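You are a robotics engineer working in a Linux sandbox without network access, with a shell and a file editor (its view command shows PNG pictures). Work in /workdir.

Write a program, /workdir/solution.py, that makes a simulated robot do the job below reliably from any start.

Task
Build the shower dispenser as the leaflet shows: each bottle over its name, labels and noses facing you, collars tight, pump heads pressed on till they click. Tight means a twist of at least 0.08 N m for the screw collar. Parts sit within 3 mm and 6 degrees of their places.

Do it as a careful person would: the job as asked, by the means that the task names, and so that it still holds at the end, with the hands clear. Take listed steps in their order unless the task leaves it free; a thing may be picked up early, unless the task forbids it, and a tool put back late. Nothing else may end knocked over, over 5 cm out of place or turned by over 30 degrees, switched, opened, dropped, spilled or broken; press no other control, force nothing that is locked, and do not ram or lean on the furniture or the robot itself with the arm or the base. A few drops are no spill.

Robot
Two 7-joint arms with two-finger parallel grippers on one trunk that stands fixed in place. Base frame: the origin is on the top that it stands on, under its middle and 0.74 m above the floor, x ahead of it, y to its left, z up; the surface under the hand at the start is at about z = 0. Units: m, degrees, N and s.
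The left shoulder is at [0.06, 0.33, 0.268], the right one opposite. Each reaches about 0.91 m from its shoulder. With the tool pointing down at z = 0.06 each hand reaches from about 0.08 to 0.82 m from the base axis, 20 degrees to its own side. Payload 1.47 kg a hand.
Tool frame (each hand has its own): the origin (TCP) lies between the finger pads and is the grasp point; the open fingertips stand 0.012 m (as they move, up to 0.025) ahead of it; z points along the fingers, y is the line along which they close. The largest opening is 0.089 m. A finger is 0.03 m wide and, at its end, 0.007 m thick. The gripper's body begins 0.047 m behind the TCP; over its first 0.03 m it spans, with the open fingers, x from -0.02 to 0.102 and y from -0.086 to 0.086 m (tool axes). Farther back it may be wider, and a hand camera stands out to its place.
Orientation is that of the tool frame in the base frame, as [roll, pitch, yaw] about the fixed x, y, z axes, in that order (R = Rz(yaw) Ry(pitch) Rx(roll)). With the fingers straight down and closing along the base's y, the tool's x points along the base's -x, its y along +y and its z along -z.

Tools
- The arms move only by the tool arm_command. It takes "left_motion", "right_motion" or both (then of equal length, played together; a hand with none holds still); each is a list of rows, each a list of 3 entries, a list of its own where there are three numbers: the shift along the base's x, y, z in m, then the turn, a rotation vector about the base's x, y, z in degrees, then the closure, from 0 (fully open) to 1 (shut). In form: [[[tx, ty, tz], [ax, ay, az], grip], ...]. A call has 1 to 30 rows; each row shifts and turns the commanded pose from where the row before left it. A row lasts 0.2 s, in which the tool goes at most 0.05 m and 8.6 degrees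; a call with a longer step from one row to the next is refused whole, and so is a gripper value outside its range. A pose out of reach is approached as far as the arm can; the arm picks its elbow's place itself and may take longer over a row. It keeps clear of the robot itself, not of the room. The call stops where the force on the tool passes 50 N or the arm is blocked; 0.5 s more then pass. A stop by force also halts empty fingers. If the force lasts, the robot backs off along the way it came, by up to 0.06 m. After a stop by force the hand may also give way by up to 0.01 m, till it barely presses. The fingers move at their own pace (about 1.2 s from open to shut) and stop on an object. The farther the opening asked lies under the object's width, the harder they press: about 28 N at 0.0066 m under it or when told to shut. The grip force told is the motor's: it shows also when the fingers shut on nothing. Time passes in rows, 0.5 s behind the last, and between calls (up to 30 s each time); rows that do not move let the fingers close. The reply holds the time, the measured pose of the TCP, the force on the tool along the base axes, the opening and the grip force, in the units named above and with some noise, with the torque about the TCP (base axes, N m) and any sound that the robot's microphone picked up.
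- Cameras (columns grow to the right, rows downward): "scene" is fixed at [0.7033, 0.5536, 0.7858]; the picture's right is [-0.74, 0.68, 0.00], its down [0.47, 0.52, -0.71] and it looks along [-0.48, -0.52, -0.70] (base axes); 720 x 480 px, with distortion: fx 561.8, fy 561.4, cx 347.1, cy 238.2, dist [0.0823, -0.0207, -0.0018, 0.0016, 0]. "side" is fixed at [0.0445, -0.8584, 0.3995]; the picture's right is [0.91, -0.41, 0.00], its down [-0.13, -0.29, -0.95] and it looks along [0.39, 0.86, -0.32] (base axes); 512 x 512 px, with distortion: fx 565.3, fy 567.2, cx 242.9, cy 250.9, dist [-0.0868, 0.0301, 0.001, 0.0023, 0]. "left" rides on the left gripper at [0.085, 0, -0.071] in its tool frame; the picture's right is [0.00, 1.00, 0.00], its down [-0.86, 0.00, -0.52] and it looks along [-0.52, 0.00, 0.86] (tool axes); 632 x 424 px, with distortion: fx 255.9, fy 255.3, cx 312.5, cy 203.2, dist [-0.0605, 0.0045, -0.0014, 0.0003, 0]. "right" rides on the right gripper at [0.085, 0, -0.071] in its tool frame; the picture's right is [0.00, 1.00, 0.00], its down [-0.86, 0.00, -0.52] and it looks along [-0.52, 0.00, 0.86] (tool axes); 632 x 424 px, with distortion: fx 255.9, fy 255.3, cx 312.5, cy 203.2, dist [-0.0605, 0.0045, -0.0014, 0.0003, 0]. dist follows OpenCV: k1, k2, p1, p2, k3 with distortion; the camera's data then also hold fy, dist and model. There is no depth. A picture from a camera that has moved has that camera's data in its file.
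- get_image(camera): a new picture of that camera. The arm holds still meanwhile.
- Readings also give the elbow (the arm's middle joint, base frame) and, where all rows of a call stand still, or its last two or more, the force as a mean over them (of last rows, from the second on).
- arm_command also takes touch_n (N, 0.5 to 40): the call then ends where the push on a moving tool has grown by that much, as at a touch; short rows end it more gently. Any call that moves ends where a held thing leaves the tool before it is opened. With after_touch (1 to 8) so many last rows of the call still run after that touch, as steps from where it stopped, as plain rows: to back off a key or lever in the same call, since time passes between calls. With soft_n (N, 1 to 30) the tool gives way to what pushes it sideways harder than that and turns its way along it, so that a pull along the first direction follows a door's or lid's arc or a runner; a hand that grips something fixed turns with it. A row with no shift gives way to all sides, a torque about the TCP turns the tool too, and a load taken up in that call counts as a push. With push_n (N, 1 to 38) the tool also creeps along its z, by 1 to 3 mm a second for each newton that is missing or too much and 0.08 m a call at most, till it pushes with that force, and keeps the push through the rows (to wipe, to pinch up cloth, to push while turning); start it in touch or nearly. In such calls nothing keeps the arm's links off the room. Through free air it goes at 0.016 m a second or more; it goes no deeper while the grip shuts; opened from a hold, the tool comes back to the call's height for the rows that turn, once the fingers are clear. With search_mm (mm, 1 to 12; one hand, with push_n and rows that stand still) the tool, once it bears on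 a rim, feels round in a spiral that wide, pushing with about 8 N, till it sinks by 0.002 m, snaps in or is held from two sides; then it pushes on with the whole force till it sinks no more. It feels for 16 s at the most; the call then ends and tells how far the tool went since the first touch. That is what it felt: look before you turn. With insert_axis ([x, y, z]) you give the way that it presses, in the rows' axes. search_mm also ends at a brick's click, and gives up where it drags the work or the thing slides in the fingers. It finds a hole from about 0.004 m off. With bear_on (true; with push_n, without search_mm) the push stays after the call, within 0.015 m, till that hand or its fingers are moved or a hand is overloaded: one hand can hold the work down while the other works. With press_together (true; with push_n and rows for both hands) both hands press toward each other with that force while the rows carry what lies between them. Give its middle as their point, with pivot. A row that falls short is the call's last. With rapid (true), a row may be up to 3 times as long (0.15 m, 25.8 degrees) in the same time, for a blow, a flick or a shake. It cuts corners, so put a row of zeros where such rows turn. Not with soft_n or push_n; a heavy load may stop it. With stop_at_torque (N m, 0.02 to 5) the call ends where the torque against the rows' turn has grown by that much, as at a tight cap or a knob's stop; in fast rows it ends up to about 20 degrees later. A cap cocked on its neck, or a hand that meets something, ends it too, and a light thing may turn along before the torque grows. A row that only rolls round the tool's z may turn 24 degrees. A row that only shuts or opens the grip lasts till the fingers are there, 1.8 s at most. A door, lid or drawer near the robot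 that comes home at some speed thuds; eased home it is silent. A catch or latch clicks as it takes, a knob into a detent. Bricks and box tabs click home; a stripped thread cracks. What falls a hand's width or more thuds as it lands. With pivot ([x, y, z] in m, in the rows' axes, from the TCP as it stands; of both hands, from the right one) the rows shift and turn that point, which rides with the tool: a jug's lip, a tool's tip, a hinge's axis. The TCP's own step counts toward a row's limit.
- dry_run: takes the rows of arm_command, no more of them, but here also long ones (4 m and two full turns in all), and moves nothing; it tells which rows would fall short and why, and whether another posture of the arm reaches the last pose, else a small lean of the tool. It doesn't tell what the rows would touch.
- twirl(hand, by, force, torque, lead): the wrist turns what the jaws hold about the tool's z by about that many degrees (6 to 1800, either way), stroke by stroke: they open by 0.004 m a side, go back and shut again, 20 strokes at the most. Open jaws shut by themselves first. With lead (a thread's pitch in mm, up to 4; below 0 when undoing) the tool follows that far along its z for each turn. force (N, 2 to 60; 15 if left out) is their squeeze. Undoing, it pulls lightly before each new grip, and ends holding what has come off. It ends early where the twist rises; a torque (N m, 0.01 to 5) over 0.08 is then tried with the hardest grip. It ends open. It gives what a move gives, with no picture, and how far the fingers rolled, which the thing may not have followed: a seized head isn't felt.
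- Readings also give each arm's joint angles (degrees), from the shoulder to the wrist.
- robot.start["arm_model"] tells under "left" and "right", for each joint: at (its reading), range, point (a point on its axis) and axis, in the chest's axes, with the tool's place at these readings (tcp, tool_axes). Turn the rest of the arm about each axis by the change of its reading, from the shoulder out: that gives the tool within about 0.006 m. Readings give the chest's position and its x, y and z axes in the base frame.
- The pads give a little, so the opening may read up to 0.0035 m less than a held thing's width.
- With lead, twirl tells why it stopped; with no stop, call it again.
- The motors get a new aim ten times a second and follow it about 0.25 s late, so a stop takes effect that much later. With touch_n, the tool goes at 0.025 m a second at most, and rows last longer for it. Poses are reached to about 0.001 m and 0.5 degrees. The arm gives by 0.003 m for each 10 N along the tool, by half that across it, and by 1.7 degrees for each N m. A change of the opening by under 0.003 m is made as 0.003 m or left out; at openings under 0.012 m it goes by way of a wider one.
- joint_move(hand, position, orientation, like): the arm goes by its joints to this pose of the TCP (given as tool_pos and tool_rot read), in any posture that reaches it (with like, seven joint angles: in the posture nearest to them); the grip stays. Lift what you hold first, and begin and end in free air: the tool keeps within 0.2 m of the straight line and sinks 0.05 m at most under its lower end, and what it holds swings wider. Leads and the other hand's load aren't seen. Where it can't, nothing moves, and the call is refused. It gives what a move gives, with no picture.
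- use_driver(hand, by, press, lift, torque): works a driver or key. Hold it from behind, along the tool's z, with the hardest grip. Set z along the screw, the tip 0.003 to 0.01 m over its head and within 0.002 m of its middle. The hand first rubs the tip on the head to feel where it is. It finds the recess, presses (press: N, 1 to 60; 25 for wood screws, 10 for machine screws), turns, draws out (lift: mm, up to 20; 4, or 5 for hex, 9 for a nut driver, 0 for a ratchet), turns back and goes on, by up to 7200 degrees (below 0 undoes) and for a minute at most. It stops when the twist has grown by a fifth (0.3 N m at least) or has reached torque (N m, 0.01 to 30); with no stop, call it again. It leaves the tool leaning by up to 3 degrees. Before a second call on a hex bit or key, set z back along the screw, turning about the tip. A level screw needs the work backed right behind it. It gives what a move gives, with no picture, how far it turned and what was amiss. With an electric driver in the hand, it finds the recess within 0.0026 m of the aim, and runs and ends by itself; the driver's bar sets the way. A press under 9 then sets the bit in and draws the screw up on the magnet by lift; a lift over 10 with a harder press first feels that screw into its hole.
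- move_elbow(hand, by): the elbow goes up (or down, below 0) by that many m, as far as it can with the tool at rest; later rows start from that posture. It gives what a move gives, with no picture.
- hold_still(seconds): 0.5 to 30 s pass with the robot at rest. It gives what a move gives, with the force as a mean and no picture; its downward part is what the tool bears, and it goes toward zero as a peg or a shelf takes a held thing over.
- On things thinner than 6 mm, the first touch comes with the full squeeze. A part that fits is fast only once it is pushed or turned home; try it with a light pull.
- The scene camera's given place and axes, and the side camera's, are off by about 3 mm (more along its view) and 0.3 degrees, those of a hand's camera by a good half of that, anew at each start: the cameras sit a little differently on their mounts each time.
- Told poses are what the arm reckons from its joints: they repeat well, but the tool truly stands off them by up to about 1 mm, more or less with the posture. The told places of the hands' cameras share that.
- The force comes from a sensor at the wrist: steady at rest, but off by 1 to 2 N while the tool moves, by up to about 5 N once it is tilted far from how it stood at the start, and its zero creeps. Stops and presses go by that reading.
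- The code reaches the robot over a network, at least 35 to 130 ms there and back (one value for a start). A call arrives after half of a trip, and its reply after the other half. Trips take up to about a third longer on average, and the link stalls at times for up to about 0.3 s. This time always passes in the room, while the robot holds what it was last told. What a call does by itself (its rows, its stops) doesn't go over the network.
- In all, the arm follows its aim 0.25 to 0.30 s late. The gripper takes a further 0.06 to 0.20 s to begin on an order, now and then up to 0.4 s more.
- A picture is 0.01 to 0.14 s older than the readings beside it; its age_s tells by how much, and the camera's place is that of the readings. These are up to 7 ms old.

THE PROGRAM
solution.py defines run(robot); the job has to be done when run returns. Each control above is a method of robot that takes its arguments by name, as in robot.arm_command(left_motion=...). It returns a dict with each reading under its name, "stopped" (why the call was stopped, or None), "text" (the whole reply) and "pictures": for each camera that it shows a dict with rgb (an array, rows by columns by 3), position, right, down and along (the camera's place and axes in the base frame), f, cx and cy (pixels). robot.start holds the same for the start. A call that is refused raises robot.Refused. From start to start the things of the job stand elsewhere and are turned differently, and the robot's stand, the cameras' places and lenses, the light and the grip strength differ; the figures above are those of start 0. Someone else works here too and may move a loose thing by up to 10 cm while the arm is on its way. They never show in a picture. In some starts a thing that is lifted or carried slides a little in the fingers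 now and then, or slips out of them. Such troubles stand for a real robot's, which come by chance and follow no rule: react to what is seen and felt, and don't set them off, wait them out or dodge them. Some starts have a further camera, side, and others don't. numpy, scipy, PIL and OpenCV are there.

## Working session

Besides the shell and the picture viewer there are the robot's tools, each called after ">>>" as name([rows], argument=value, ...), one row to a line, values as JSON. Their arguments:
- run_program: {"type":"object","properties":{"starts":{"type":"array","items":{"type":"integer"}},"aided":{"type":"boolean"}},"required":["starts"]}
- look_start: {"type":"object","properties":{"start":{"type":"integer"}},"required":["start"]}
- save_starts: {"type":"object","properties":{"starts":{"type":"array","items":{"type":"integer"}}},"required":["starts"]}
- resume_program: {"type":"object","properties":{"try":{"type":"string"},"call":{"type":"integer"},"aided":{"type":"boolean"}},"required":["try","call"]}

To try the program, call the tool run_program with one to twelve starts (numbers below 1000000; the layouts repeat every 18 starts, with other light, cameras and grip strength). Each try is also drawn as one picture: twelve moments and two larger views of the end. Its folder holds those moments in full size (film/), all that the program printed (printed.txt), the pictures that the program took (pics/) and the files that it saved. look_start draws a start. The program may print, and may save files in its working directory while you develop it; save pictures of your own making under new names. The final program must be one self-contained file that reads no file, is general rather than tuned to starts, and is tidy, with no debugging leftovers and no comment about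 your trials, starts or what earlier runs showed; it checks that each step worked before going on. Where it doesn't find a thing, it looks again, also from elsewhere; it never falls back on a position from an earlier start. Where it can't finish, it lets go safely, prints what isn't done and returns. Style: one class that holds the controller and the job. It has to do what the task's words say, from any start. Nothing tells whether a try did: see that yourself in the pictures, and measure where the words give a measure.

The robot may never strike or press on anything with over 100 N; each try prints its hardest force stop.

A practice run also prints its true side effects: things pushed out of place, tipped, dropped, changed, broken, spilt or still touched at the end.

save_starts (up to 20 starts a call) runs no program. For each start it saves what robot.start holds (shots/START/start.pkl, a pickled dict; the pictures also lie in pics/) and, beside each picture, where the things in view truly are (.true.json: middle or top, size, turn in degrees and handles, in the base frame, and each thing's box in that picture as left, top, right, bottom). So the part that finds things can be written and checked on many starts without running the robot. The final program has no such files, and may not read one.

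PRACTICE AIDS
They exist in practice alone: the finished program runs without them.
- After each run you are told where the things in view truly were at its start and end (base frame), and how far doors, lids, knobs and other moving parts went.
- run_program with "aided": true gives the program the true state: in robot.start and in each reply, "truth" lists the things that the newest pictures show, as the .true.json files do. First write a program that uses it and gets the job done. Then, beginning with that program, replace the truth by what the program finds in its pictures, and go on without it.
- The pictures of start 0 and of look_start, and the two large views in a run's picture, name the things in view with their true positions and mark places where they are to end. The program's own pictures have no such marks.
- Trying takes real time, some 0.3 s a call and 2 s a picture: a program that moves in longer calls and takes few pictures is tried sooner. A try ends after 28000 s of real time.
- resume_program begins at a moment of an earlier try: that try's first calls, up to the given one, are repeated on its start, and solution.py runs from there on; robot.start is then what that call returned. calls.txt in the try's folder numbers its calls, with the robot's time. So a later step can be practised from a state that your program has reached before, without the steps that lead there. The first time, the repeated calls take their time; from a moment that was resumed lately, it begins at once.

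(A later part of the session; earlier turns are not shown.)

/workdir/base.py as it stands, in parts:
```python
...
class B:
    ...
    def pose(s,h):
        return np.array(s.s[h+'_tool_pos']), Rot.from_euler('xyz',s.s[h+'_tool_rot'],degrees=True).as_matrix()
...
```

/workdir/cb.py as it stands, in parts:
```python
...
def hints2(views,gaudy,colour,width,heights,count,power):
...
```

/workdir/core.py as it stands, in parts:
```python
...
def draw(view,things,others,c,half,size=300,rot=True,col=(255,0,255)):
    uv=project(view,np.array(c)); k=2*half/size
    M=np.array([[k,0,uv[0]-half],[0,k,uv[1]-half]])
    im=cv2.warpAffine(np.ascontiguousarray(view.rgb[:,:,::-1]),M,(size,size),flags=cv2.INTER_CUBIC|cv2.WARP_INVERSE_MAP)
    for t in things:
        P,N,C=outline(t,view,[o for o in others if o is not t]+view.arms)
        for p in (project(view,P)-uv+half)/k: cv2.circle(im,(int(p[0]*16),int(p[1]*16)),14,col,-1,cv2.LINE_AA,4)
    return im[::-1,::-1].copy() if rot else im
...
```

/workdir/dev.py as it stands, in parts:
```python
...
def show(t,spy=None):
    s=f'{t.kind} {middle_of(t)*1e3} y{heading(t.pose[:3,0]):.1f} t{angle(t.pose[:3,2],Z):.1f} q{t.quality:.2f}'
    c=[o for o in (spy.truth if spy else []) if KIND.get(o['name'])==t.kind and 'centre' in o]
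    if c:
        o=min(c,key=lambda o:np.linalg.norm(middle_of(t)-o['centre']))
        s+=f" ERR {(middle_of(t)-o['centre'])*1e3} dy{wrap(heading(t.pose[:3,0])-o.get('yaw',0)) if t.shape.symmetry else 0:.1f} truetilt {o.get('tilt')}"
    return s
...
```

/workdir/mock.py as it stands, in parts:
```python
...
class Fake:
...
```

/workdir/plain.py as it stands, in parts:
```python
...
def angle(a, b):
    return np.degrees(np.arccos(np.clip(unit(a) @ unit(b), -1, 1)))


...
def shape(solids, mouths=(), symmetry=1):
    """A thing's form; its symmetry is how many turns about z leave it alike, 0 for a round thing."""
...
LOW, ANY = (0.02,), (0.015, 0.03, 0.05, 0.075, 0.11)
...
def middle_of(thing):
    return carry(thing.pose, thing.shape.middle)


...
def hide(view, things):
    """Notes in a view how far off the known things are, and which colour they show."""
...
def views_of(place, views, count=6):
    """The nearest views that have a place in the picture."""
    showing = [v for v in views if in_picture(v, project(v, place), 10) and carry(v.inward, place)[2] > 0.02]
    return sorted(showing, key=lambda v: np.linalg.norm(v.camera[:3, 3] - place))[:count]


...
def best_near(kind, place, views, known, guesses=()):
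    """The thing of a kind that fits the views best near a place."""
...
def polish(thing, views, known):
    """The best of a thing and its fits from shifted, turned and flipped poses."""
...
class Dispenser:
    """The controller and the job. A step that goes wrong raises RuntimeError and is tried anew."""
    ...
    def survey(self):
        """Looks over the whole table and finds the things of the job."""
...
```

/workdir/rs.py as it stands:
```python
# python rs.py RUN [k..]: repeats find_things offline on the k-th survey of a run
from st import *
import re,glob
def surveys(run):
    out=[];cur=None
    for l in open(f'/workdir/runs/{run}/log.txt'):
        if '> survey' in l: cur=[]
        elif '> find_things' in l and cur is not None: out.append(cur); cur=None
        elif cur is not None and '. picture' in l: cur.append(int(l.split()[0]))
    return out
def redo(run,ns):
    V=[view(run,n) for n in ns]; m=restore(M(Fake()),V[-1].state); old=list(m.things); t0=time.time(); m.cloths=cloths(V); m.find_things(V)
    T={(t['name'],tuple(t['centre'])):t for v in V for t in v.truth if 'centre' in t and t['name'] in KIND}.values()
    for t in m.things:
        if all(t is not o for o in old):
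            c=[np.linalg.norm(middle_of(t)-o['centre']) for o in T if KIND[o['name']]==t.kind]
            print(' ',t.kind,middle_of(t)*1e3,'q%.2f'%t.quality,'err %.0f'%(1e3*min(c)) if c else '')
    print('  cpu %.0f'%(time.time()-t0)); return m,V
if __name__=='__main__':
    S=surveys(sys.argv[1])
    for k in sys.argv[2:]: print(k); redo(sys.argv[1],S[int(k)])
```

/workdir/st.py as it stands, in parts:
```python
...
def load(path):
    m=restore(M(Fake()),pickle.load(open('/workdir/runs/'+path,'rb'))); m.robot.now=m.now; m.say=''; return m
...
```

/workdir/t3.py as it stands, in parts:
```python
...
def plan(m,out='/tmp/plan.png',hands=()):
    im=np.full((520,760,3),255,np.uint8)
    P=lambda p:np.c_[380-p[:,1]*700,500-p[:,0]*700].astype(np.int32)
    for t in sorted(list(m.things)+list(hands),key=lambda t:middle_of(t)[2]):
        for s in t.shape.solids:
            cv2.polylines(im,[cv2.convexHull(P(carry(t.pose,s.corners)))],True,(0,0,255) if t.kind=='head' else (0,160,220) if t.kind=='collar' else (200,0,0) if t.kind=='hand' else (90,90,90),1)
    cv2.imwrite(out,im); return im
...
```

>>> run_program(starts=[200,201,202,203,204,205,206,207,208,209,210,211])

```text
start 200: the program ran to its end; ended at 2182 s after 981 calls; force stops 0; side effects: none; picture: runs/030_start200/film.png
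truly, at the start (base frame, m): slate holder middle [0.262, -0.01, 0.068], turned -42.0 degrees; square green bottle middle [0.394, 0.261, 0.068], turned -129.0 degrees; square cream bottle middle [0.278, 0.205, 0.076], turned -22.0 degrees; square brown bottle middle [0.289, 0.315, 0.076], turned -84.0 degrees; locking bar middle [0.204, 0.306, 0.02], turned -84.0 degrees; dip-tube pump middle [0.34, -0.225, 0.088], turned -90.0 degrees; dip-tube pump middle [0.34, -0.28, 0.088], turned -90.0 degrees; dip-tube pump middle [0.34, -0.335, 0.088], turned -90.0 degrees; screw collar middle [0.27, -0.225, 0.019], turned -90.0 degrees; pump head middle [0.191, -0.221, 0.019], turned -73.0 degrees; screw collar middle [0.27, -0.28, 0.019], turned -90.0 degrees; pump head middle [0.202, -0.28, 0.019], turned -90.0 degrees; screw collar middle [0.264, -0.356, 0.019], turned -112.0 degrees; pump head middle [0.202, -0.335, 0.019], turned -90.0 degrees; dispenser leaflet middle [0.519, -0.052, 0.133], turned -90.0 degrees; pump board middle [0.27, -0.28, 0.065], turned -90.0 degrees
truly, at the end (base frame, m): slate holder middle [0.315, 0.006, 0.068], turned -90.0 degrees; square green bottle middle [0.316, 0.072, 0.082], turned -89.0 degrees; square cream bottle middle [0.316, 0.006, 0.082], turned -89.0 degrees; square brown bottle middle [0.316, -0.061, 0.082], turned -90.0 degrees; locking bar middle [0.315, 0.006, 0.125], turned -90.0 degrees; dip-tube pump middle [0.316, 0.072, 0.107], turned 11.0 degrees; dip-tube pump middle [0.316, 0.007, 0.107], turned -14.0 degrees; dip-tube pump middle [0.316, -0.06, 0.107], turned 2.0 degrees; screw collar middle [0.316, 0.072, 0.143], turned -46.0 degrees; pump head middle [0.3, 0.007, 0.184], turned -90.0 degrees; screw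 collar middle [0.316, 0.006, 0.143], turned 163.0 degrees; pump head middle [0.3, 0.072, 0.184], turned -89.0 degrees; screw collar middle [0.316, -0.061, 0.143], turned -9.0 degrees; pump head middle [0.301, -0.061, 0.184], turned -90.0 degrees; bottle board middle [0.249, 0.311, 0.008], turned -84.0 degrees; pump board middle [0.272, -0.278, 0.065], turned -90.0 degrees
Trouble: the left arm finds no free way.
Trouble: the head slipped out of the right hand.
Trouble: the right hand didn't get hold of a head.
Trouble: the head slipped out of the right hand.
Trouble: there is no loose head.
Trouble: the right hand didn't get hold of a head.
Trouble: there is no loose head.
The dispenser is built.

start 201: the program ran to its end; ended at 1674 s after 762 calls; force stops 0; side effects: none; picture: runs/030_start201/film.png
truly, at the start (base frame, m): slate holder middle [0.253, 0.003, 0.068], turned -85.0 degrees; square green bottle middle [0.291, 0.3, 0.076], turned -23.0 degrees; square cream bottle middle [0.286, 0.379, 0.076], turned 149.0 degrees; square brown bottle middle [0.393, 0.349, 0.068], turned 125.0 degrees; locking bar middle [0.215, 0.29, 0.02], turned -90.0 degrees; dip-tube pump middle [0.34, -0.225, 0.088], turned -90.0 degrees; dip-tube pump middle [0.34, -0.28, 0.088], turned -90.0 degrees; dip-tube pump middle [0.34, -0.335, 0.088], turned -90.0 degrees; screw collar middle [0.266, -0.179, 0.017], turned -151.0 degrees; pump head middle [0.202, -0.225, 0.019], turned -90.0 degrees; screw collar middle [0.27, -0.28, 0.019], turned -90.0 degrees; pump head middle [0.202, -0.28, 0.019], turned -90.0 degrees; screw collar middle [0.281, -0.334, 0.019], turned 57.0 degrees; pump head middle [0.176, -0.362, 0.019], turned -99.0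 degrees; dispenser leaflet middle [0.506, -0.012, 0.133], turned -93.0 degrees; pump board middle [0.27, -0.28, 0.065], turned -90.0 degrees
truly, at the end (base frame, m): slate holder middle [0.296, 0.018, 0.068], turned -90.0 degrees; square green bottle middle [0.296, 0.084, 0.082], turned -89.0 degrees; square cream bottle middle [0.297, 0.019, 0.082], turned -89.0 degrees; square brown bottle middle [0.297, -0.049, 0.082], turned -90.0 degrees; locking bar middle [0.297, 0.018, 0.125], turned -90.0 degrees; dip-tube pump middle [0.296, 0.084, 0.107], turned -7.0 degrees; dip-tube pump middle [0.297, 0.019, 0.107], turned 178.0 degrees; dip-tube pump middle [0.296, -0.048, 0.107], turned 164.0 degrees; screw collar middle [0.297, -0.049, 0.143], turned -151.0 degrees; pump head middle [0.281, 0.084, 0.184], turned -90.0 degrees; screw collar middle [0.296, 0.084, 0.143], turned 160.0 degrees; pump head middle [0.281, -0.049, 0.184], turned -89.0 degrees; screw collar middle [0.297, 0.019, 0.143], turned -44.0 degrees; pump head middle [0.282, 0.018, 0.184], turned -88.0 degrees; pump board middle [0.27, -0.28, 0.065], turned -90.0 degrees
Trouble: the head slipped out of the right hand.
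The dispenser is built.

start 202: the program ran to its end; ended at 1675 s after 751 calls; force stops 0; side effects: none; picture: runs/030_start202/film.png
truly, at the start (base frame, m): slate holder middle [0.371, -0.07, 0.068], turned -77.0 degrees; square green bottle middle [0.377, 0.132, 0.076], turned 77.0 degrees; square cream bottle middle [0.457, 0.287, 0.023], turned -27.0 degrees; square brown bottle middle [0.442, 0.214, 0.068], turned 10.0 degrees; locking bar middle [0.265, 0.24, 0.02], turned -90.0 degrees; dip-tube pump middle [0.39, -0.275, 0.088], turned -90.0 degrees; dip-tube pump middle [0.39, -0.33, 0.088], turned -90.0 degrees; dip-tube pump middle [0.39, -0.385, 0.088], turned -90.0 degrees; screw collar middle [0.338, -0.245, 0.019], turned 77.0 degrees; pump head middle [0.265, -0.17, 0.011], turned 6.0 degrees; screw collar middle [0.32, -0.33, 0.019], turned -90.0 degrees; pump head middle [0.245, -0.351, 0.019], turned -117.0 degrees; screw collar middle [0.262, -0.436, 0.016], turned 163.0 degrees; pump head middle [0.17, -0.23, 0.011], turned -5.0 degrees; dispenser leaflet middle [0.571, -0.078, 0.133], turned -91.0 degrees; yellow t-shirt middle [0.556, -0.491, 0.031], its own corners (two of the hem, then the upper outer ends) [[0.524, -0.503, 0.009], [0.55, -0.51, 0.001], [0.614, -0.578, 0.001], [0.529, -0.392, 0.002]], the middle of its top edge [0.6, -0.475, 0.002], 22% lying open
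truly, at the end (base frame, m): slate holder middle [0.371, -0.054, 0.068], turned -90.0 degrees; square green bottle middle [0.371, 0.013, 0.082], turned -90.0 degrees; square cream bottle middle [0.371, -0.054, 0.082], turned -90.0 degrees; square brown bottle middle [0.371, -0.121, 0.082], turned -90.0 degrees; locking bar middle [0.371, -0.054, 0.125], turned 89.0 degrees; dip-tube pump middle [0.371, 0.013, 0.107], turned -25.0 degrees; dip-tube pump middle [0.371, -0.054, 0.107], turned -26.0 degrees; dip-tube pump middle [0.37, -0.12, 0.107], turned -23.0 degrees; screw collar middle [0.371, 0.013, 0.143], turned 108.0 degrees; pump head middle [0.355, 0.013, 0.184], turned -90.0 degrees; screw collar middle [0.371, -0.054, 0.143], turned -133.0 degrees; pump head middle [0.355, -0.054, 0.184], turned -92.0 degrees; screw collar middle [0.371, -0.121, 0.143], turned -106.0 degrees; pump head middle [0.355, -0.12, 0.184], turned -91.0 degrees; pump board middle [0.32, -0.33, 0.065], turned -90.0 degrees
Trouble: the bar slipped out of the left hand.
The dispenser is built.

start 203: the program ran to its end; ended at 1513 s after 684 calls; force stops 0; side effects: none; picture: runs/030_start203/film.png
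truly, at the start (base frame, m): slate holder middle [0.281, -0.005, 0.068], turned 29.0 degrees; square green bottle middle [0.441, 0.278, 0.068], turned 21.0 degrees; square cream bottle middle [0.351, 0.411, 0.076], turned -90.0 degrees; square brown bottle middle [0.441, 0.423, 0.068], turned -17.0 degrees; locking bar middle [0.265, 0.326, 0.02], turned -90.0 degrees; dip-tube pump middle [0.39, -0.175, 0.088], turned -90.0 degrees; dip-tube pump middle [0.39, -0.23, 0.088], turned -90.0 degrees; dip-tube pump middle [0.39, -0.285, 0.088], turned -90.0 degrees; screw collar middle [0.32, -0.175, 0.019], turned -90.0 degrees; pump head middle [0.252, -0.175, 0.019], turned -90.0 degrees; screw collar middle [0.32, -0.23, 0.019], turned -90.0 degrees; pump head middle [0.252, -0.23, 0.019], turned -90.0 degrees; screw collar middle [0.334, -0.303, 0.019], turned 140.0 degrees; pump head middle [0.199, -0.337, 0.009], turned -98.0 degrees; pump board middle [0.32, -0.23, 0.065], turned -90.0 degrees; dispenser leaflet middle [0.552, -0.035, 0.133], turned -85.0 degrees
truly, at the end (base frame, m): slate holder middle [0.306, 0.041, 0.068], turned -90.0 degrees; square green bottle middle [0.305, 0.107, 0.082], turned -89.0 degrees; square cream bottle middle [0.305, 0.041, 0.082], turned -90.0 degrees; square brown bottle middle [0.307, -0.026, 0.082], turned -90.0 degrees; locking bar middle [0.306, 0.041, 0.125], turned 91.0 degrees; dip-tube pump middle [0.305, 0.107, 0.107], turned 4.0 degrees; dip-tube pump middle [0.305, 0.041, 0.107], turned -5.0 degrees; dip-tube pump middle [0.307, -0.026, 0.107], turned -175.0 degrees; screw collar middle [0.305, 0.107, 0.143], turned -45.0 degrees; pump head middle [0.29, 0.107, 0.184], turned -89.0 degrees; screw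 collar middle [0.305, 0.041, 0.143], turned -88.0 degrees; pump head middle [0.289, 0.041, 0.184], turned -90.0 degrees; screw collar middle [0.307, -0.026, 0.143], turned 7.0 degrees; pump head middle [0.291, -0.026, 0.184], turned -91.0 degrees; bottle board middle [0.31, 0.326, 0.008], turned -90.0 degrees
The dispenser is built.

start 204: the program ran to its end; ended at 1545 s after 691 calls; force stops 0; side effects: none; picture: runs/030_start204/film.png
truly, at the start (base frame, m): slate holder middle [0.348, -0.059, 0.068], turned -11.0 degrees; square green bottle middle [0.382, 0.271, 0.076], turned -178.0 degrees; square cream bottle middle [0.483, 0.326, 0.068], turned 161.0 degrees; square brown bottle middle [0.514, 0.222, 0.023], turned -96.0 degrees; locking bar middle [0.315, 0.24, 0.02], turned -90.0 degrees; dip-tube pump middle [0.44, -0.275, 0.088], turned -90.0 degrees; dip-tube pump middle [0.44, -0.33, 0.088], turned -90.0 degrees; dip-tube pump middle [0.44, -0.385, 0.088], turned -90.0 degrees; screw collar middle [0.325, -0.223, 0.016], turned 40.0 degrees; pump head middle [0.302, -0.275, 0.019], turned -90.0 degrees; screw collar middle [0.37, -0.33, 0.019], turned -90.0 degrees; pump head middle [0.221, -0.344, 0.011], turned 15.0 degrees; screw collar middle [0.392, -0.432, 0.017], turned 128.0 degrees; pump head middle [0.289, -0.395, 0.019], turned -177.0 degrees; pump board middle [0.37, -0.33, 0.065], turned -90.0 degrees; yellow t-shirt middle [0.606, -0.491, 0.031], its own corners (two of the hem, then the upper outer ends) [[0.574, -0.503, 0.009], [0.6, -0.51, 0.001], [0.664, -0.578, 0.001], [0.579, -0.392, 0.002]], the middle of its top edge [0.65, -0.475, 0.002], 22% lying open
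truly, at the end (base frame, m): slate holder middle [0.406, -0.044, 0.068], turned -90.0 degrees; square green bottle middle [0.406, 0.021, 0.082], turned -89.0 degrees; square cream bottle middle [0.406, -0.044, 0.082], turned -91.0 degrees; square brown bottle middle [0.406, -0.111, 0.082], turned -90.0 degrees; locking bar middle [0.406, -0.045, 0.125], turned 90.0 degrees; dip-tube pump middle [0.407, 0.022, 0.107], turned -32.0 degrees; dip-tube pump middle [0.407, -0.044, 0.107], turned -9.0 degrees; dip-tube pump middle [0.407, -0.111, 0.107], turned -5.0 degrees; screw collar middle [0.406, 0.021, 0.143], turned 128.0 degrees; pump head middle [0.302, -0.275, 0.019], turned -90.0 degrees; screw collar middle [0.37, -0.33, 0.019], turned -90.0 degrees; pump head middle [0.221, -0.344, 0.011], turned 15.0 degrees; screw collar middle [0.392, -0.432, 0.017], turned 128.0 degrees; pump head middle [0.289, -0.395, 0.019], turned -177.0 degrees; pump board middle [0.37, -0.33, 0.065], turned -90.0 degrees
Trouble: a collar wasn't found.
Trouble: there is no loose collar.
Trouble: there is no loose collar.
Trouble: there is no loose collar.
Trouble: there is no loose collar.
Trouble: there is no loose collar.
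Trouble: there is no loose collar.
Trouble: there is no loose collar.
Trouble: there is no loose collar.
Trouble: there is no loose collar.
Trouble: there is no loose collar.
Trouble: there is no loose collar.
Trouble: there is no loose collar.
Not fitted: collar, collar, head, head, head.

start 205: the program ran to its end; ended at 1671 s after 711 calls; force stops 0; side effects: none; picture: runs/030_start205/film.png
truly, at the start (base frame, m): slate holder middle [0.305, 0.047, 0.068], turned 100.0 degrees; square green bottle middle [0.327, 0.233, 0.076], turned 102.0 degrees; square cream bottle middle [0.3, 0.425, 0.076], turned -90.0 degrees; square brown bottle middle [0.395, 0.311, 0.068], turned -64.0 degrees; locking bar middle [0.215, 0.34, 0.02], turned -90.0 degrees; dip-tube pump middle [0.34, -0.175, 0.088], turned -90.0 degrees; dip-tube pump middle [0.34, -0.23, 0.088], turned -90.0 degrees; dip-tube pump middle [0.34, -0.285, 0.088], turned -90.0 degrees; screw collar middle [0.27, -0.175, 0.019], turned -90.0 degrees; pump head middle [0.195, -0.158, 0.019], turned -79.0 degrees; screw collar middle [0.27, -0.23, 0.019], turned -90.0 degrees; pump head middle [0.202, -0.23, 0.019], turned -90.0 degrees; screw collar middle [0.291, -0.301, 0.019], turned -30.0 degrees; pump head middle [0.202, -0.285, 0.019], turned -90.0 degrees; dispenser leaflet middle [0.512, 0.006, 0.133], turned -90.0 degrees; pump board middle [0.27, -0.23, 0.065], turned -90.0 degrees
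truly, at the end (base frame, m): slate holder middle [0.311, 0.045, 0.068], turned -90.0 degrees; square green bottle middle [0.312, 0.112, 0.082], turned -90.0 degrees; square cream bottle middle [0.311, 0.045, 0.082], turned -90.0 degrees; square brown bottle middle [0.311, -0.02, 0.082], turned -89.0 degrees; locking bar middle [0.311, 0.045, 0.125], turned -91.0 degrees; dip-tube pump middle [0.312, 0.111, 0.107], turned -175.0 degrees; dip-tube pump middle [0.31, 0.044, 0.107], turned 4.0 degrees; dip-tube pump middle [0.311, -0.02, 0.107], turned 6.0 degrees; screw collar middle [0.312, 0.112, 0.143], turned -46.0 degrees; pump head middle [0.296, 0.111, 0.184], turned -89.0 degrees; screw collar middle [0.311, 0.045, 0.143], turned 132.0 degrees; pump head middle [0.294, 0.044, 0.184], turned -90.0 degrees; screw collar middle [0.311, -0.02, 0.143], turned 44.0 degrees; pump head middle [0.296, -0.02, 0.184], turned -90.0 degrees; bottle board middle [0.26, 0.34, 0.008], turned -90.0 degrees
Trouble: the brown slipped out of the left hand.
The dispenser is built.

start 206: the program ran to its end; ended at 1424 s after 635 calls; force stops 0; side effects: none; picture: runs/030_start206/film.png
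truly, at the start (base frame, m): slate holder middle [0.352, -0.039, 0.068], turned -153.0 degrees; square green bottle middle [0.495, 0.213, 0.068], turned 55.0 degrees; square cream bottle middle [0.368, 0.17, 0.076], turned -148.0 degrees; square brown bottle middle [0.489, 0.312, 0.068], turned 111.0 degrees; locking bar middle [0.3, 0.234, 0.02], turned -95.0 degrees; dip-tube pump middle [0.44, -0.275, 0.088], turned -90.0 degrees; dip-tube pump middle [0.44, -0.33, 0.088], turned -90.0 degrees; dip-tube pump middle [0.44, -0.385, 0.088], turned -90.0 degrees; screw collar middle [0.374, -0.259, 0.019], turned 93.0 degrees; pump head middle [0.302, -0.275, 0.019], turned -90.0 degrees; screw collar middle [0.37, -0.33, 0.019], turned -90.0 degrees; pump head middle [0.306, -0.344, 0.019], turned 73.0 degrees; screw collar middle [0.385, -0.422, 0.019], turned -118.0 degrees; pump head middle [0.31, -0.408, 0.02], turned 162.0 degrees; pump board middle [0.37, -0.33, 0.065], turned -90.0 degrees; bottle board middle [0.345, 0.23, 0.008], turned -95.0 degrees
truly, at the end (base frame, m): slate holder middle [0.338, -0.053, 0.068], turned -89.0 degrees; square green bottle middle [0.336, 0.014, 0.082], turned -89.0 degrees; square cream bottle middle [0.337, -0.052, 0.082], turned -88.0 degrees; square brown bottle middle [0.339, -0.118, 0.082], turned -89.0 degrees; locking bar middle [0.338, -0.053, 0.125], turned -89.0 degrees; dip-tube pump middle [0.335, 0.014, 0.107], turned 159.0 degrees; dip-tube pump middle [0.338, -0.053, 0.107], turned 153.0 degrees; dip-tube pump middle [0.339, -0.117, 0.107], turned -130.0 degrees; screw collar middle [0.336, 0.014, 0.143], turned -134.0 degrees; pump head middle [0.32, 0.014, 0.184], turned -90.0 degrees; screw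 collar middle [0.337, -0.052, 0.143], turned -48.0 degrees; pump head middle [0.322, -0.053, 0.184], turned -89.0 degrees; screw collar middle [0.339, -0.118, 0.143], turned 94.0 degrees; pump head middle [0.324, -0.118, 0.184], turned -89.0 degrees
The dispenser is built.

start 207: the program ran to its end; ended at 1971 s after 791 calls; force stops 0; side effects: none; picture: runs/030_start207/film.png
truly, at the start (base frame, m): slate holder middle [0.35, -0.001, 0.068], turned -169.0 degrees; square green bottle middle [0.486, 0.242, 0.068], turned -113.0 degrees; square cream bottle middle [0.411, 0.147, 0.076], turned 34.0 degrees; square brown bottle middle [0.413, 0.33, 0.076], turned 102.0 degrees; locking bar middle [0.315, 0.24, 0.02], turned -90.0 degrees; dip-tube pump middle [0.44, -0.275, 0.088], turned -90.0 degrees; dip-tube pump middle [0.44, -0.33, 0.088], turned -90.0 degrees; dip-tube pump middle [0.44, -0.385, 0.088], turned -90.0 degrees; screw collar middle [0.37, -0.275, 0.019], turned -90.0 degrees; pump head middle [0.302, -0.275, 0.019], turned -90.0 degrees; screw collar middle [0.342, -0.379, 0.019], turned -114.0 degrees; pump head middle [0.302, -0.33, 0.019], turned -90.0 degrees; screw collar middle [0.276, -0.408, 0.019], turned -63.0 degrees; pump head middle [0.285, -0.21, 0.01], turned 167.0 degrees; dispenser leaflet middle [0.615, -0.085, 0.133], turned -88.0 degrees; pump board middle [0.37, -0.33, 0.065], turned -90.0 degrees
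truly, at the end (base frame, m): slate holder middle [0.405, -0.061, 0.068], turned -90.0 degrees; square green bottle middle [0.405, 0.005, 0.082], turned -90.0 degrees; square cream bottle middle [0.406, -0.061, 0.082], turned -89.0 degrees; square brown bottle middle [0.406, -0.127, 0.082], turned -90.0 degrees; locking bar middle [0.404, -0.061, 0.125], turned -90.0 degrees; dip-tube pump middle [0.406, 0.005, 0.107], turned -17.0 degrees; dip-tube pump middle [0.406, -0.06, 0.107], turned -9.0 degrees; dip-tube pump middle [0.405, -0.128, 0.107], turned 178.0 degrees; screw collar middle [0.37, -0.275, 0.019], turned -90.0 degrees; pump head middle [0.302, -0.275, 0.019], turned -90.0 degrees; screw collar middle [0.405, 0.005, 0.143], turned -130.0 degrees; pump head middle [0.302, -0.33, 0.019], turned -90.0 degrees; screw collar middle [0.406, -0.061, 0.143], turned -92.0 degrees; pump head middle [0.285, -0.21, 0.01], turned 167.0 degrees
Trouble: a collar wasn't found.
Trouble: no camera gets a close view of the collar.
Trouble: no camera gets a close view of the collar.
Trouble: no camera gets a close view of the collar.
Trouble: a collar isn't where it seemed to be.
Trouble: there is no loose collar.
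Trouble: there is no loose collar.
Trouble: there is no loose collar.
Trouble: there is no loose collar.
Trouble: there is no loose collar.
Trouble: there is no loose collar.
Trouble: there is no loose collar.
Trouble: there is no loose collar.
Trouble: there is no loose collar.
Trouble: there is no loose collar.
Trouble: there is no loose collar.
Not fitted: collar, head, head, head.

start 208: the program ran to its end; ended at 1746 s after 812 calls; force stops 0; side effects: none; picture: runs/030_start208/film.png
truly, at the start (base frame, m): slate holder middle [0.29, -0.109, 0.068], turned -91.0 degrees; square green bottle middle [0.475, 0.165, 0.023], turned 119.0 degrees; square cream bottle middle [0.36, 0.267, 0.076], turned -92.0 degrees; square brown bottle middle [0.485, 0.234, 0.023], turned -69.0 degrees; locking bar middle [0.272, 0.185, 0.02], turned -92.0 degrees; dip-tube pump middle [0.39, -0.325, 0.088], turned -90.0 degrees; dip-tube pump middle [0.39, -0.38, 0.088], turned -90.0 degrees; dip-tube pump middle [0.39, -0.435, 0.088], turned -90.0 degrees; screw collar middle [0.326, -0.286, 0.019], turned -27.0 degrees; pump head middle [0.274, -0.289, 0.011], turned 5.0 degrees; screw collar middle [0.212, -0.322, 0.017], turned -107.0 degrees; pump head middle [0.252, -0.38, 0.019], turned -90.0 degrees; screw collar middle [0.315, -0.487, 0.016], turned 70.0 degrees; pump head middle [0.251, -0.451, 0.019], turned -93.0 degrees; dispenser leaflet middle [0.558, -0.125, 0.133], turned -90.0 degrees; bottle board middle [0.317, 0.184, 0.008], turned -92.0 degrees
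truly, at the end (base frame, m): slate holder middle [0.365, -0.094, 0.068], turned -90.0 degrees; square green bottle middle [0.365, -0.027, 0.082], turned -91.0 degrees; square cream bottle middle [0.365, -0.094, 0.082], turned -90.0 degrees; square brown bottle middle [0.365, -0.159, 0.082], turned -90.0 degrees; locking bar middle [0.365, -0.094, 0.125], turned -90.0 degrees; dip-tube pump middle [0.366, -0.027, 0.107], turned 166.0 degrees; dip-tube pump middle [0.366, -0.093, 0.107], turned 159.0 degrees; dip-tube pump middle [0.366, -0.159, 0.107], turned -32.0 degrees; screw collar middle [0.326, -0.286, 0.019], turned -27.0 degrees; pump head middle [0.274, -0.289, 0.011], turned 5.0 degrees; screw collar middle [0.365, -0.027, 0.143], turned -4.0 degrees; pump head middle [0.252, -0.38, 0.019], turned -90.0 degrees; screw collar middle [0.365, -0.094, 0.143], turned 165.0 degrees; pump head middle [0.251, -0.451, 0.019], turned -93.0 degrees; pump board middle [0.32, -0.38, 0.065], turned -90.0 degrees
Trouble: a collar wasn't found.
Trouble: there is no loose collar.
Trouble: there is no loose collar.
Trouble: there is no loose collar.
Trouble: there is no loose collar.
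Trouble: there is no loose collar.
Trouble: there is no loose collar.
Trouble: there is no loose collar.
Trouble: there is no loose collar.
Trouble: there is no loose collar.
Trouble: there is no loose collar.
Trouble: there is no loose collar.
Trouble: there is no loose collar.
Not fitted: collar, head, head, head.

start 209: the program ran to its end; ended at 1613 s after 698 calls; force stops 0; side effects: none; picture: runs/030_start209/film.png
truly, at the start (base frame, m): slate holder middle [0.235, 0.104, 0.068], turned -100.0 degrees; square green bottle middle [0.372, 0.194, 0.023], turned 158.0 degrees; square cream bottle middle [0.36, 0.421, 0.073], turned 135.0 degrees; square brown bottle middle [0.374, 0.34, 0.068], turned 165.0 degrees; locking bar middle [0.215, 0.39, 0.02], turned -90.0 degrees; dip-tube pump middle [0.34, -0.125, 0.088], turned -90.0 degrees; dip-tube pump middle [0.34, -0.18, 0.088], turned -90.0 degrees; dip-tube pump middle [0.34, -0.235, 0.088], turned -90.0 degrees; screw collar middle [0.291, -0.129, 0.019], turned -29.0 degrees; pump head middle [0.197, -0.077, 0.019], turned -144.0 degrees; screw collar middle [0.362, -0.288, 0.016], turned -93.0 degrees; pump head middle [0.149, -0.151, 0.011], turned -78.0 degrees; screw collar middle [0.272, -0.264, 0.019], turned 31.0 degrees; pump head middle [0.189, -0.265, 0.019], turned -41.0 degrees; dispenser leaflet middle [0.513, 0.083, 0.133], turned -89.0 degrees; pump board middle [0.27, -0.18, 0.065], turned -90.0 degrees
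truly, at the end (base frame, m): slate holder middle [0.262, 0.09, 0.068], turned -90.0 degrees; square green bottle middle [0.262, 0.156, 0.082], turned -90.0 degrees; square cream bottle middle [0.262, 0.09, 0.082], turned -91.0 degrees; square brown bottle middle [0.262, 0.024, 0.082], turned -90.0 degrees; locking bar middle [0.262, 0.09, 0.125], turned -90.0 degrees; dip-tube pump middle [0.261, 0.156, 0.107], turned 148.0 degrees; dip-tube pump middle [0.261, 0.089, 0.107], turned -23.0 degrees; dip-tube pump middle [0.261, 0.023, 0.107], turned 160.0 degrees; screw collar middle [0.262, 0.09, 0.143], turned -34.0 degrees; pump head middle [0.246, 0.157, 0.184], turned -91.0 degrees; screw collar middle [0.262, 0.156, 0.143], turned 146.0 degrees; pump head middle [0.246, 0.09, 0.184], turned -90.0 degrees; screw collar middle [0.262, 0.024, 0.143], turned 122.0 degrees; pump head middle [0.246, 0.023, 0.184], turned -90.0 degrees; bottle board middle [0.26, 0.39, 0.008], turned -90.0 degrees
The dispenser is built.

start 210: the program ran to its end; ended at 1451 s after 642 calls; force stops 0; side effects: none; picture: runs/030_start210/film.png
truly, at the start (base frame, m): slate holder middle [0.354, -0.097, 0.068], turned 37.0 degrees; square green bottle middle [0.469, 0.083, 0.068], turned 176.0 degrees; square cream bottle middle [0.386, 0.256, 0.076], turned 16.0 degrees; square brown bottle middle [0.369, 0.159, 0.076], turned 96.0 degrees; locking bar middle [0.301, 0.18, 0.02], turned -86.0 degrees; dip-tube pump middle [0.44, -0.325, 0.088], turned -90.0 degrees; dip-tube pump middle [0.44, -0.38, 0.088], turned -90.0 degrees; dip-tube pump middle [0.44, -0.435, 0.088], turned -90.0 degrees; screw collar middle [0.366, -0.247, 0.011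], turned 91.0 degrees; pump head middle [0.375, -0.314, 0.019], turned -148.0 degrees; screw collar middle [0.37, -0.38, 0.019], turned -90.0 degrees; pump head middle [0.262, -0.313, 0.011], turned 177.0 degrees; screw collar middle [0.387, -0.464, 0.019], turned -58.0 degrees; pump head middle [0.301, -0.533, 0.011], turned -86.0 degrees; pump board middle [0.37, -0.38, 0.065], turned -90.0 degrees; yellow t-shirt middle [0.606, -0.541, 0.031], its own corners (two of the hem, then the upper outer ends) [[0.574, -0.553, 0.009], [0.6, -0.56, 0.001], [0.664, -0.628, 0.001], [0.579, -0.442, 0.002]], the middle of its top edge [0.65, -0.525, 0.002], 22% lying open
truly, at the end (base frame, m): slate holder middle [0.22, -0.066, 0.068], turned -90.0 degrees; square green bottle middle [0.22, -0.001, 0.082], turned -90.0 degrees; square cream bottle middle [0.22, -0.066, 0.082], turned -90.0 degrees; square brown bottle middle [0.219, -0.133, 0.082], turned -90.0 degrees; locking bar middle [0.22, -0.066, 0.125], turned -90.0 degrees; dip-tube pump middle [0.219, 0.0, 0.107], turned 95.0 degrees; dip-tube pump middle [0.221, -0.065, 0.107], turned 18.0 degrees; dip-tube pump middle [0.22, -0.132, 0.107], turned -8.0 degrees; screw collar middle [0.22, -0.001, 0.143], turned 18.0 degrees; pump head middle [0.205, -0.065, 0.184], turned -90.0 degrees; screw collar middle [0.22, -0.066, 0.143], turned -91.0 degrees; pump head middle [0.204, 0.0, 0.184], turned -90.0 degrees; screw collar middle [0.219, -0.133, 0.143], turned -75.0 degrees; pump head middle [0.204, -0.132, 0.184], turned -90.0 degrees; pump board middle [0.37, -0.38, 0.065], turned -90.0 degrees
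The dispenser is built.

start 211: the program ran to its end; ended at 1469 s after 674 calls; force stops 0; side effects: none; picture: runs/030_start211/film.png
truly, at the start (base frame, m): slate holder middle [0.337, 0.086, 0.068], turned 141.0 degrees; square green bottle middle [0.472, 0.28, 0.068], turned 35.0 degrees; square cream bottle middle [0.482, 0.352, 0.068], turned 88.0 degrees; square brown bottle middle [0.42, 0.423, 0.076], turned 170.0 degrees; locking bar middle [0.315, 0.39, 0.02], turned -90.0 degrees; dip-tube pump middle [0.44, -0.125, 0.088], turned -90.0 degrees; dip-tube pump middle [0.44, -0.18, 0.088], turned -90.0 degrees; dip-tube pump middle [0.44, -0.235, 0.088], turned -90.0 degrees; screw collar middle [0.311, -0.079, 0.018], turned 93.0 degrees; pump head middle [0.368, -0.087, 0.019], turned -149.0 degrees; screw collar middle [0.39, -0.182, 0.019], turned -14.0 degrees; pump head middle [0.294, -0.329, 0.011], turned -95.0 degrees; screw collar middle [0.362, -0.254, 0.019], turned 171.0 degrees; pump head middle [0.273, -0.205, 0.019], turned 178.0 degrees; dispenser leaflet middle [0.623, 0.03, 0.133], turned -89.0 degrees; pump board middle [0.37, -0.18, 0.065], turned -90.0 degrees
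truly, at the end (base frame, m): slate holder middle [0.337, 0.117, 0.068], turned -90.0 degrees; square green bottle middle [0.337, 0.183, 0.082], turned -89.0 degrees; square cream bottle middle [0.338, 0.117, 0.082], turned -89.0 degrees; square brown bottle middle [0.337, 0.051, 0.082], turned -90.0 degrees; locking bar middle [0.337, 0.117, 0.125], turned -90.0 degrees; dip-tube pump middle [0.338, 0.183, 0.107], turned 33.0 degrees; dip-tube pump middle [0.338, 0.117, 0.107], turned -151.0 degrees; dip-tube pump middle [0.336, 0.051, 0.107], turned 20.0 degrees; screw collar middle [0.337, 0.051, 0.143], turned -3.0 degrees; pump head middle [0.322, 0.183, 0.184], turned -89.0 degrees; screw collar middle [0.337, 0.183, 0.143], turned -15.0 degrees; pump head middle [0.321, 0.051, 0.184], turned -90.0 degrees; screw collar middle [0.338, 0.117, 0.143], turned 37.0 degrees; pump head middle [0.322, 0.117, 0.184], turned -91.0 degrees; bottle board middle [0.36, 0.39, 0.008], turned -90.0 degrees
The dispenser is built.
```

```bash
cd /workdir; ls runs/030_start204/pics | head -8; ls runs/030_start204/pics | wc -l; cat runs/030_start204/pics/$(ls runs/030_start204/pics | grep json | sed -n 6p) | tr -d ' \n' | cut -c1-700; echo; sed -n 36,50p core.py; cat mock.py | head -50
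```

```text
000_left.json
000_left.png
000_right.json
000_right.png
000_scene.json
000_scene.png
000_side.json
000_side.png
436
{"position":[0.3602,0.0929,0.4315],"right":[-1.0,0.0009,0.0003],"down":[0.001,0.8555,0.5177],"along":[0.0002,0.5177,-0.8555],"f":255.9,"cx":312.5,"cy":203.2,"fy":255.3,"dist":[-0.0605,0.0045,-0.0014,0.0003,0],"model":"radial","age_s":0.051}

            if v.hand==h: v.image*=np.array([1.13,1.03,0.84])/tint
    return V,T
def things_of(st):
    T=[Record(**t,shape=SHAPES[t['kind']]) for t in st['things']]; return T
def view(run,n):
    d=pickle.load(open(f'/workdir/runs/{run}/views/{n}.pkl','rb')); v=Record(**d); v.rgb=cv2.imdecode(v.jpg,1)
    v.image=cv2.GaussianBlur(v.rgb.astype(np.float32),(0,0),.6); v.maps=colour_maps(v.image*(TABLE_TINT/v.tint).astype(np.float32))
    v.arms=[new_hand(p,o) if k=='hand' else new_thing(k,p) for k,p,o in v.arms]; v.things=things_of(v.state); return v
import sys,time
from core import *
class Fake:
    class Refused(Exception): pass
    def __init__(s):
        s.start=pickle.load(open('/workdir/shots/0/start.pkl','rb')); s.now=dict(s.start); s.arms={h:arm_model(s.start,h) for h in HANDS}; s.t=0
    def put(s,h,T,j):
        s.now=dict(s.now); s.now[h+'_tool_pos']=T[:3,3].copy(); s.now[h+'_tool_rot']=Rotation.from_matrix(T[:3,:3]).as_euler('xyz',degrees=True); s.now[h+'_joint angles']=j; s.now['stopped']=None; s.now['text']='heard: click'
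    def tool(s,h):
        T=shift(s.now[h+'_tool_pos']); T[:3,:3]=Rotation.from_euler('xyz',s.now[h+'_tool_rot'],degrees=True).as_matrix(); return T
    def arm_command(s,**k):
        h='left' if 'left_motion' in k else 'right'; T=s.tool(h); j=np.array(s.now[h+'_joint angles'],float)
        for o,sp,g in k[h+'_motion']:
            T=moved(T,o,sp); j2=posture(s.arms[h],T,j); s.t+=.2
            if j2 is None: s.bad=getattr(s,'bad',0)+1
            else: j=j2
        s.put(h,T,j); s.now[h+'_opening']=max(.089*(1-g),s.width); s.t+=.7; return s.now
    def joint_move(s,hand,position,orientation,like):
        T=shift(position); T[:3,:3]=Rotation.from_euler('xyz',orientation,degrees=True).as_matrix(); s.t+=1+abs(np.array(like)-s.now[hand+'_joint angles']).max()/55; s.put(hand,T,np.array(like)); return s.now
    def twirl(s,**k): s.now['stopped']='twist'; s.t+=60; return s.now
    width=0
class M(Dispenser):
    def picture(s,h): s.robot.t+=2; return Record(hand=h,camera=s.tool(h)@shift(CAMERA_PLACE),arms=[])
    def measure(s,t,*a,**k):
        if t.kind=='collar' and t.slot is not None: t.pose[2,3]=COLLAR_TIGHT
        return True
    def check_load(s,*a,**k): pass
    def view_holder(s,h): return s.circle(s.holder,[h])
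    def survey(s):
        if s.surveys: raise SystemError('resurvey')
        for h in HANDS: s.rise(h)
        for k in (0,1):
          for hand, side in zip(HANDS, (1, -1)): assert len(s.look_from(hand, [shift(x, side * y, .36) @ down(side * yaw) for x, y, yaw in SURVEYS[k]]))==5
        s.sides=[-.55,.55]; s.park('right'); s.things+=s.T; s.holder=[t for t in s.T if t.kind=='holder'][0]; s.surveys=1
        for h in HANDS: s.circle(s.holder,[h])
    def study(s,p): s.circle(p); s.say+=" ?"*(p.kind in ("collar","head") and not any(t.done for t in s.things)); p.sure=p.kind not in BOTTLES or p.pose[2,2]>.9
    def close_on(s,h,p,w): s.robot.width=w.grip.width; Dispenser.close_on(s,h,p,w); s.robot.width=0; s.robot.width=min(w.grip.width,.013)
    def let_go(s,h):
        Dispenser.let_go(s,h)
    def slide_holder(s,path):
        s.robot.width=.083; h,f,c=s.holder_grip(path); s.say+=f' H{h[0]}{c}/{len(path)}'; Dispenser.slide_holder(s,path); s.robot.width=0
    def way_to_grip(s,p):
        t0=time.time(); w=Dispenser.way_to_grip(s,p); s.say+=(f" {p.kind[:2]}{w.hand[0].upper()}{w.cost:.0f}"+('' if w.final else '*') if w else f' {p.kind[:2]}NONE')+(f'[{time.time()-t0:.0f}s]' if time.time()-t0>3 else ''); return w
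    def set_down(s,h):
        p=s.loads[h].thing; r=s.loads[h].grip.rest; Dispenser.set_down(s,h); p.pose[2,3]=0 if r is None else r[2,3]; s.say+='s' if r is None else 'P'
if __name__=='__main__':
  for n in map(int,sys.argv[1:]):
    m=M(Fake()); m.T=fitted(n)[0]; m.say=''; t0=time.time()
    try: m.run()
    except SystemError: pass
```

```bash
cd /workdir && cat > rp.py <<'E'
# replays the first surveys of an unaided run from its pics/
from st import *
import glob,json
class Replay(Fake):
    def __init__(s,run):
        Fake.__init__(s); s.files=[f for f in sorted(glob.glob(f'/workdir/runs/{run}/pics/*.png'),key=lambda f:int(f.split('/')[-1].split('_')[0])) if '/000_' not in f]
    def get_image(s,camera):
        f=s.files.pop(0); assert camera in f,f
        return {'pictures':{camera:{**json.load(open(f[:-3]+'json')),'rgb':cv2.imread(f)[:,:,::-1]}}}
class R(Dispenser):
    def find_things(s,V): s.V=V; Dispenser.find_things(s,V)
    def calibrate(s,V): pass
def replay(run):
    m=R(Replay(run))
    try: m.survey()
    except RuntimeError as e: print(e)
    for v in m.V: v.rgb=v.image.clip(0,255).astype(np.uint8)
    return m
if __name__=='__main__':
    for run in sys.argv[1:]:
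        m=replay(run); print(run,m.tints and {h:np.median(t,axis=0).round(2).tolist() for h,t in m.tints.items()})
        for t in m.things[3:]:
            if t.kind in('collar','head'): print('  ',show(t))
        pickle.dump((m.V,m.things,m.cloths),open(f'/tmp/{run}.pkl','wb'))
E
export OMP_NUM_THREADS=1; (python rp.py 030_start204 > /tmp/a 2>&1 &); python rp.py 030_start207 030_start208; cat /tmp/a
```

```text
a collar wasn't found
030_start207 {'left': [1.190000057220459, 1.0299999713897705, 0.7799999713897705], 'right': [1.1299999952316284, 1.0399999618530273, 0.8299999833106995]}
a collar wasn't found
030_start204 {'left': [1.1699999570846558, 1.0499999523162842, 0.7799999713897705], 'right': [1.1799999475479126, 1.0299999713897705, 0.7900000214576721]}
Traceback (most recent call last):
  File "/workdir/rp.py", line 23, in <module>
    if t.kind in('collar','head'): print('  ',show(t))
                                              ^^^^
NameError: name 'show' is not definedTraceback (most recent call last):
  File "/workdir/rp.py", line 23, in <module>
    if t.kind in('collar','head'): print('  ',show(t))
                                              ^^^^
NameError: name 'show' is not defined
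```

```bash
cd /workdir && sed -i "s/print('  ',show(t))/print('  ',t.kind,middle_of(t)*1e3,'q%.2f'%t.quality)/; s/np.median(t,axis=0).round(2).tolist()/np.median(t,axis=0)*100/" rp.py; export OMP_NUM_THREADS=1; (python rp.py 030_start204 030_start200 > /tmp/a 2>&1 &); python rp.py 030_start207 030_start208; sleep 5; cat /tmp/a
```

```text
a collar wasn't found
030_start207 {'left': array([119. , 102.9,  78.1], dtype=float32), 'right': array([113.3, 103.9,  82.9], dtype=float32)}
   collar [ 275.7 -408.8   19.7] q0.60
   collar [ 341.4 -379.9   19.4] q0.50
   head [ 302.3 -276.6   18. ] q0.53
   head [ 284.8 -211.9    9.4] q0.49
   head [ 320.5 -346.4   19.6] q0.33
a collar wasn't found
030_start208 {'left': array([118.1, 103.6,  78.4], dtype=float32), 'right': array([111.2, 103.3,  85.4], dtype=float32)}
   collar [ 211.6 -321.5   15.7] q0.56
   collar [ 315.1 -486.6   14.7] q0.56
   head [ 251.3 -451.7   17.2] q0.43
   head [ 252.4 -379.7   17.5] q0.41
   head [ 273.6 -288.3    9. ] q0.36
a collar wasn't found
030_start204 {'left': array([117.4, 105.1,  77.5], dtype=float32), 'right': array([117.9, 103.1,  79. ], dtype=float32)}
   collar [ 324.3 -223.8   15.8] q0.58
   head [ 220.2 -343.2   10.9] q0.50
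   head [ 302.3 -275.4   18. ] q0.50
   head [ 288.8 -395.6   18.5] q0.43
030_start200 {'left': array([119.2, 103.4,  77.2], dtype=float32), 'right': array([116.4, 102.9,  80.6], dtype=float32)}
   collar [ 264.8 -355.7   18.1] q0.56
   collar [ 270.4 -279.3   18.9] q0.47
   collar [ 270.7 -224.4   18.6] q0.42
   head [ 192.6 -220.5   18.2] q0.53
   head [ 203.5 -334.9   17.7] q0.53
   head [ 203.3 -280.3   18. ] q0.38
```

```bash
cd /workdir && cat > ta.py <<'E'
from cb import *
rows=[]
for run,cs in (('030_start204',[(.37,-.33,.019),(.392,-.432,.017)]),('030_start207',[(.37,-.275,.019)]),('030_start208',[(.326,-.286,.019)])):
    V,T,G=pickle.load(open(f'/tmp/{run}.pkl','rb')); K=[t for t in T if t.kind not in('collar','head')]
    for v in V: hide(v,K)
    H={(c,p):hints2(V,G,c,w,h,25,p) for c,w,h in (('gold',.032,ANY),('dark',.02,(.02,.032))) for p in (0,2)}
    for c in cs:
        c=np.array(c); print(run,{k:next((i for i,p in enumerate(h) if np.linalg.norm((p-c)[:2])<.018),99) for k,h in H.items()})
        near=views_of(c,V); t=best_near('collar',c,near,K); print(' at truth q%.2f'%t.quality,(middle_of(t)-c)*1e3); t=polish(t,views_of(c,V,8),K); print(' polished q%.2f'%t.quality,(middle_of(t)-c)*1e3,'tilt %.0f'%angle(t.pose[:3,2],Z))
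        a=np.hstack([draw(v,[],[],c,30,110) for v in near[:5]]); b=[]
        for v in near[:5]:
            w=Record(**vars(v)); w.rgb=np.dstack([v.maps['gold']]*3); b.append(draw(w,[t],K,c,30,110))
        a=np.hstack([a]+b); rows.append(np.pad(a,((0,0),(0,1100-a.shape[1]),(0,0))))
cv2.imwrite('/tmp/plan.png',np.vstack(rows))
E
python ta.py
```

```text
030_start204 {('gold', 0): 20, ('gold', 2): 8, ('dark', 0): 99, ('dark', 2): 99}
 at truth q0.46 [-0.6  0.1 -0.6]
 polished q0.47 [-0.5 -0.1 -0.4] tilt 2
030_start204 {('gold', 0): 99, ('gold', 2): 10, ('dark', 0): 99, ('dark', 2): 99}
 at truth q0.46 [-0.8 -0.6 -1.9]
 polished q0.46 [-0.8 -0.6 -1.9] tilt 17
030_start207 {('gold', 0): 20, ('gold', 2): 11, ('dark', 0): 99, ('dark', 2): 99}
 at truth q0.56 [-0.1 -1.2  0. ]
 polished q0.56 [-0.1 -1.2  0. ] tilt 1
030_start208 {('gold', 0): 99, ('gold', 2): 15, ('dark', 0): 99, ('dark', 2): 99}
 at truth q0.49 [-0.4  0.1  0.1]
 polished q0.49 [-0.4  0.2 -0.2] tilt 2
```

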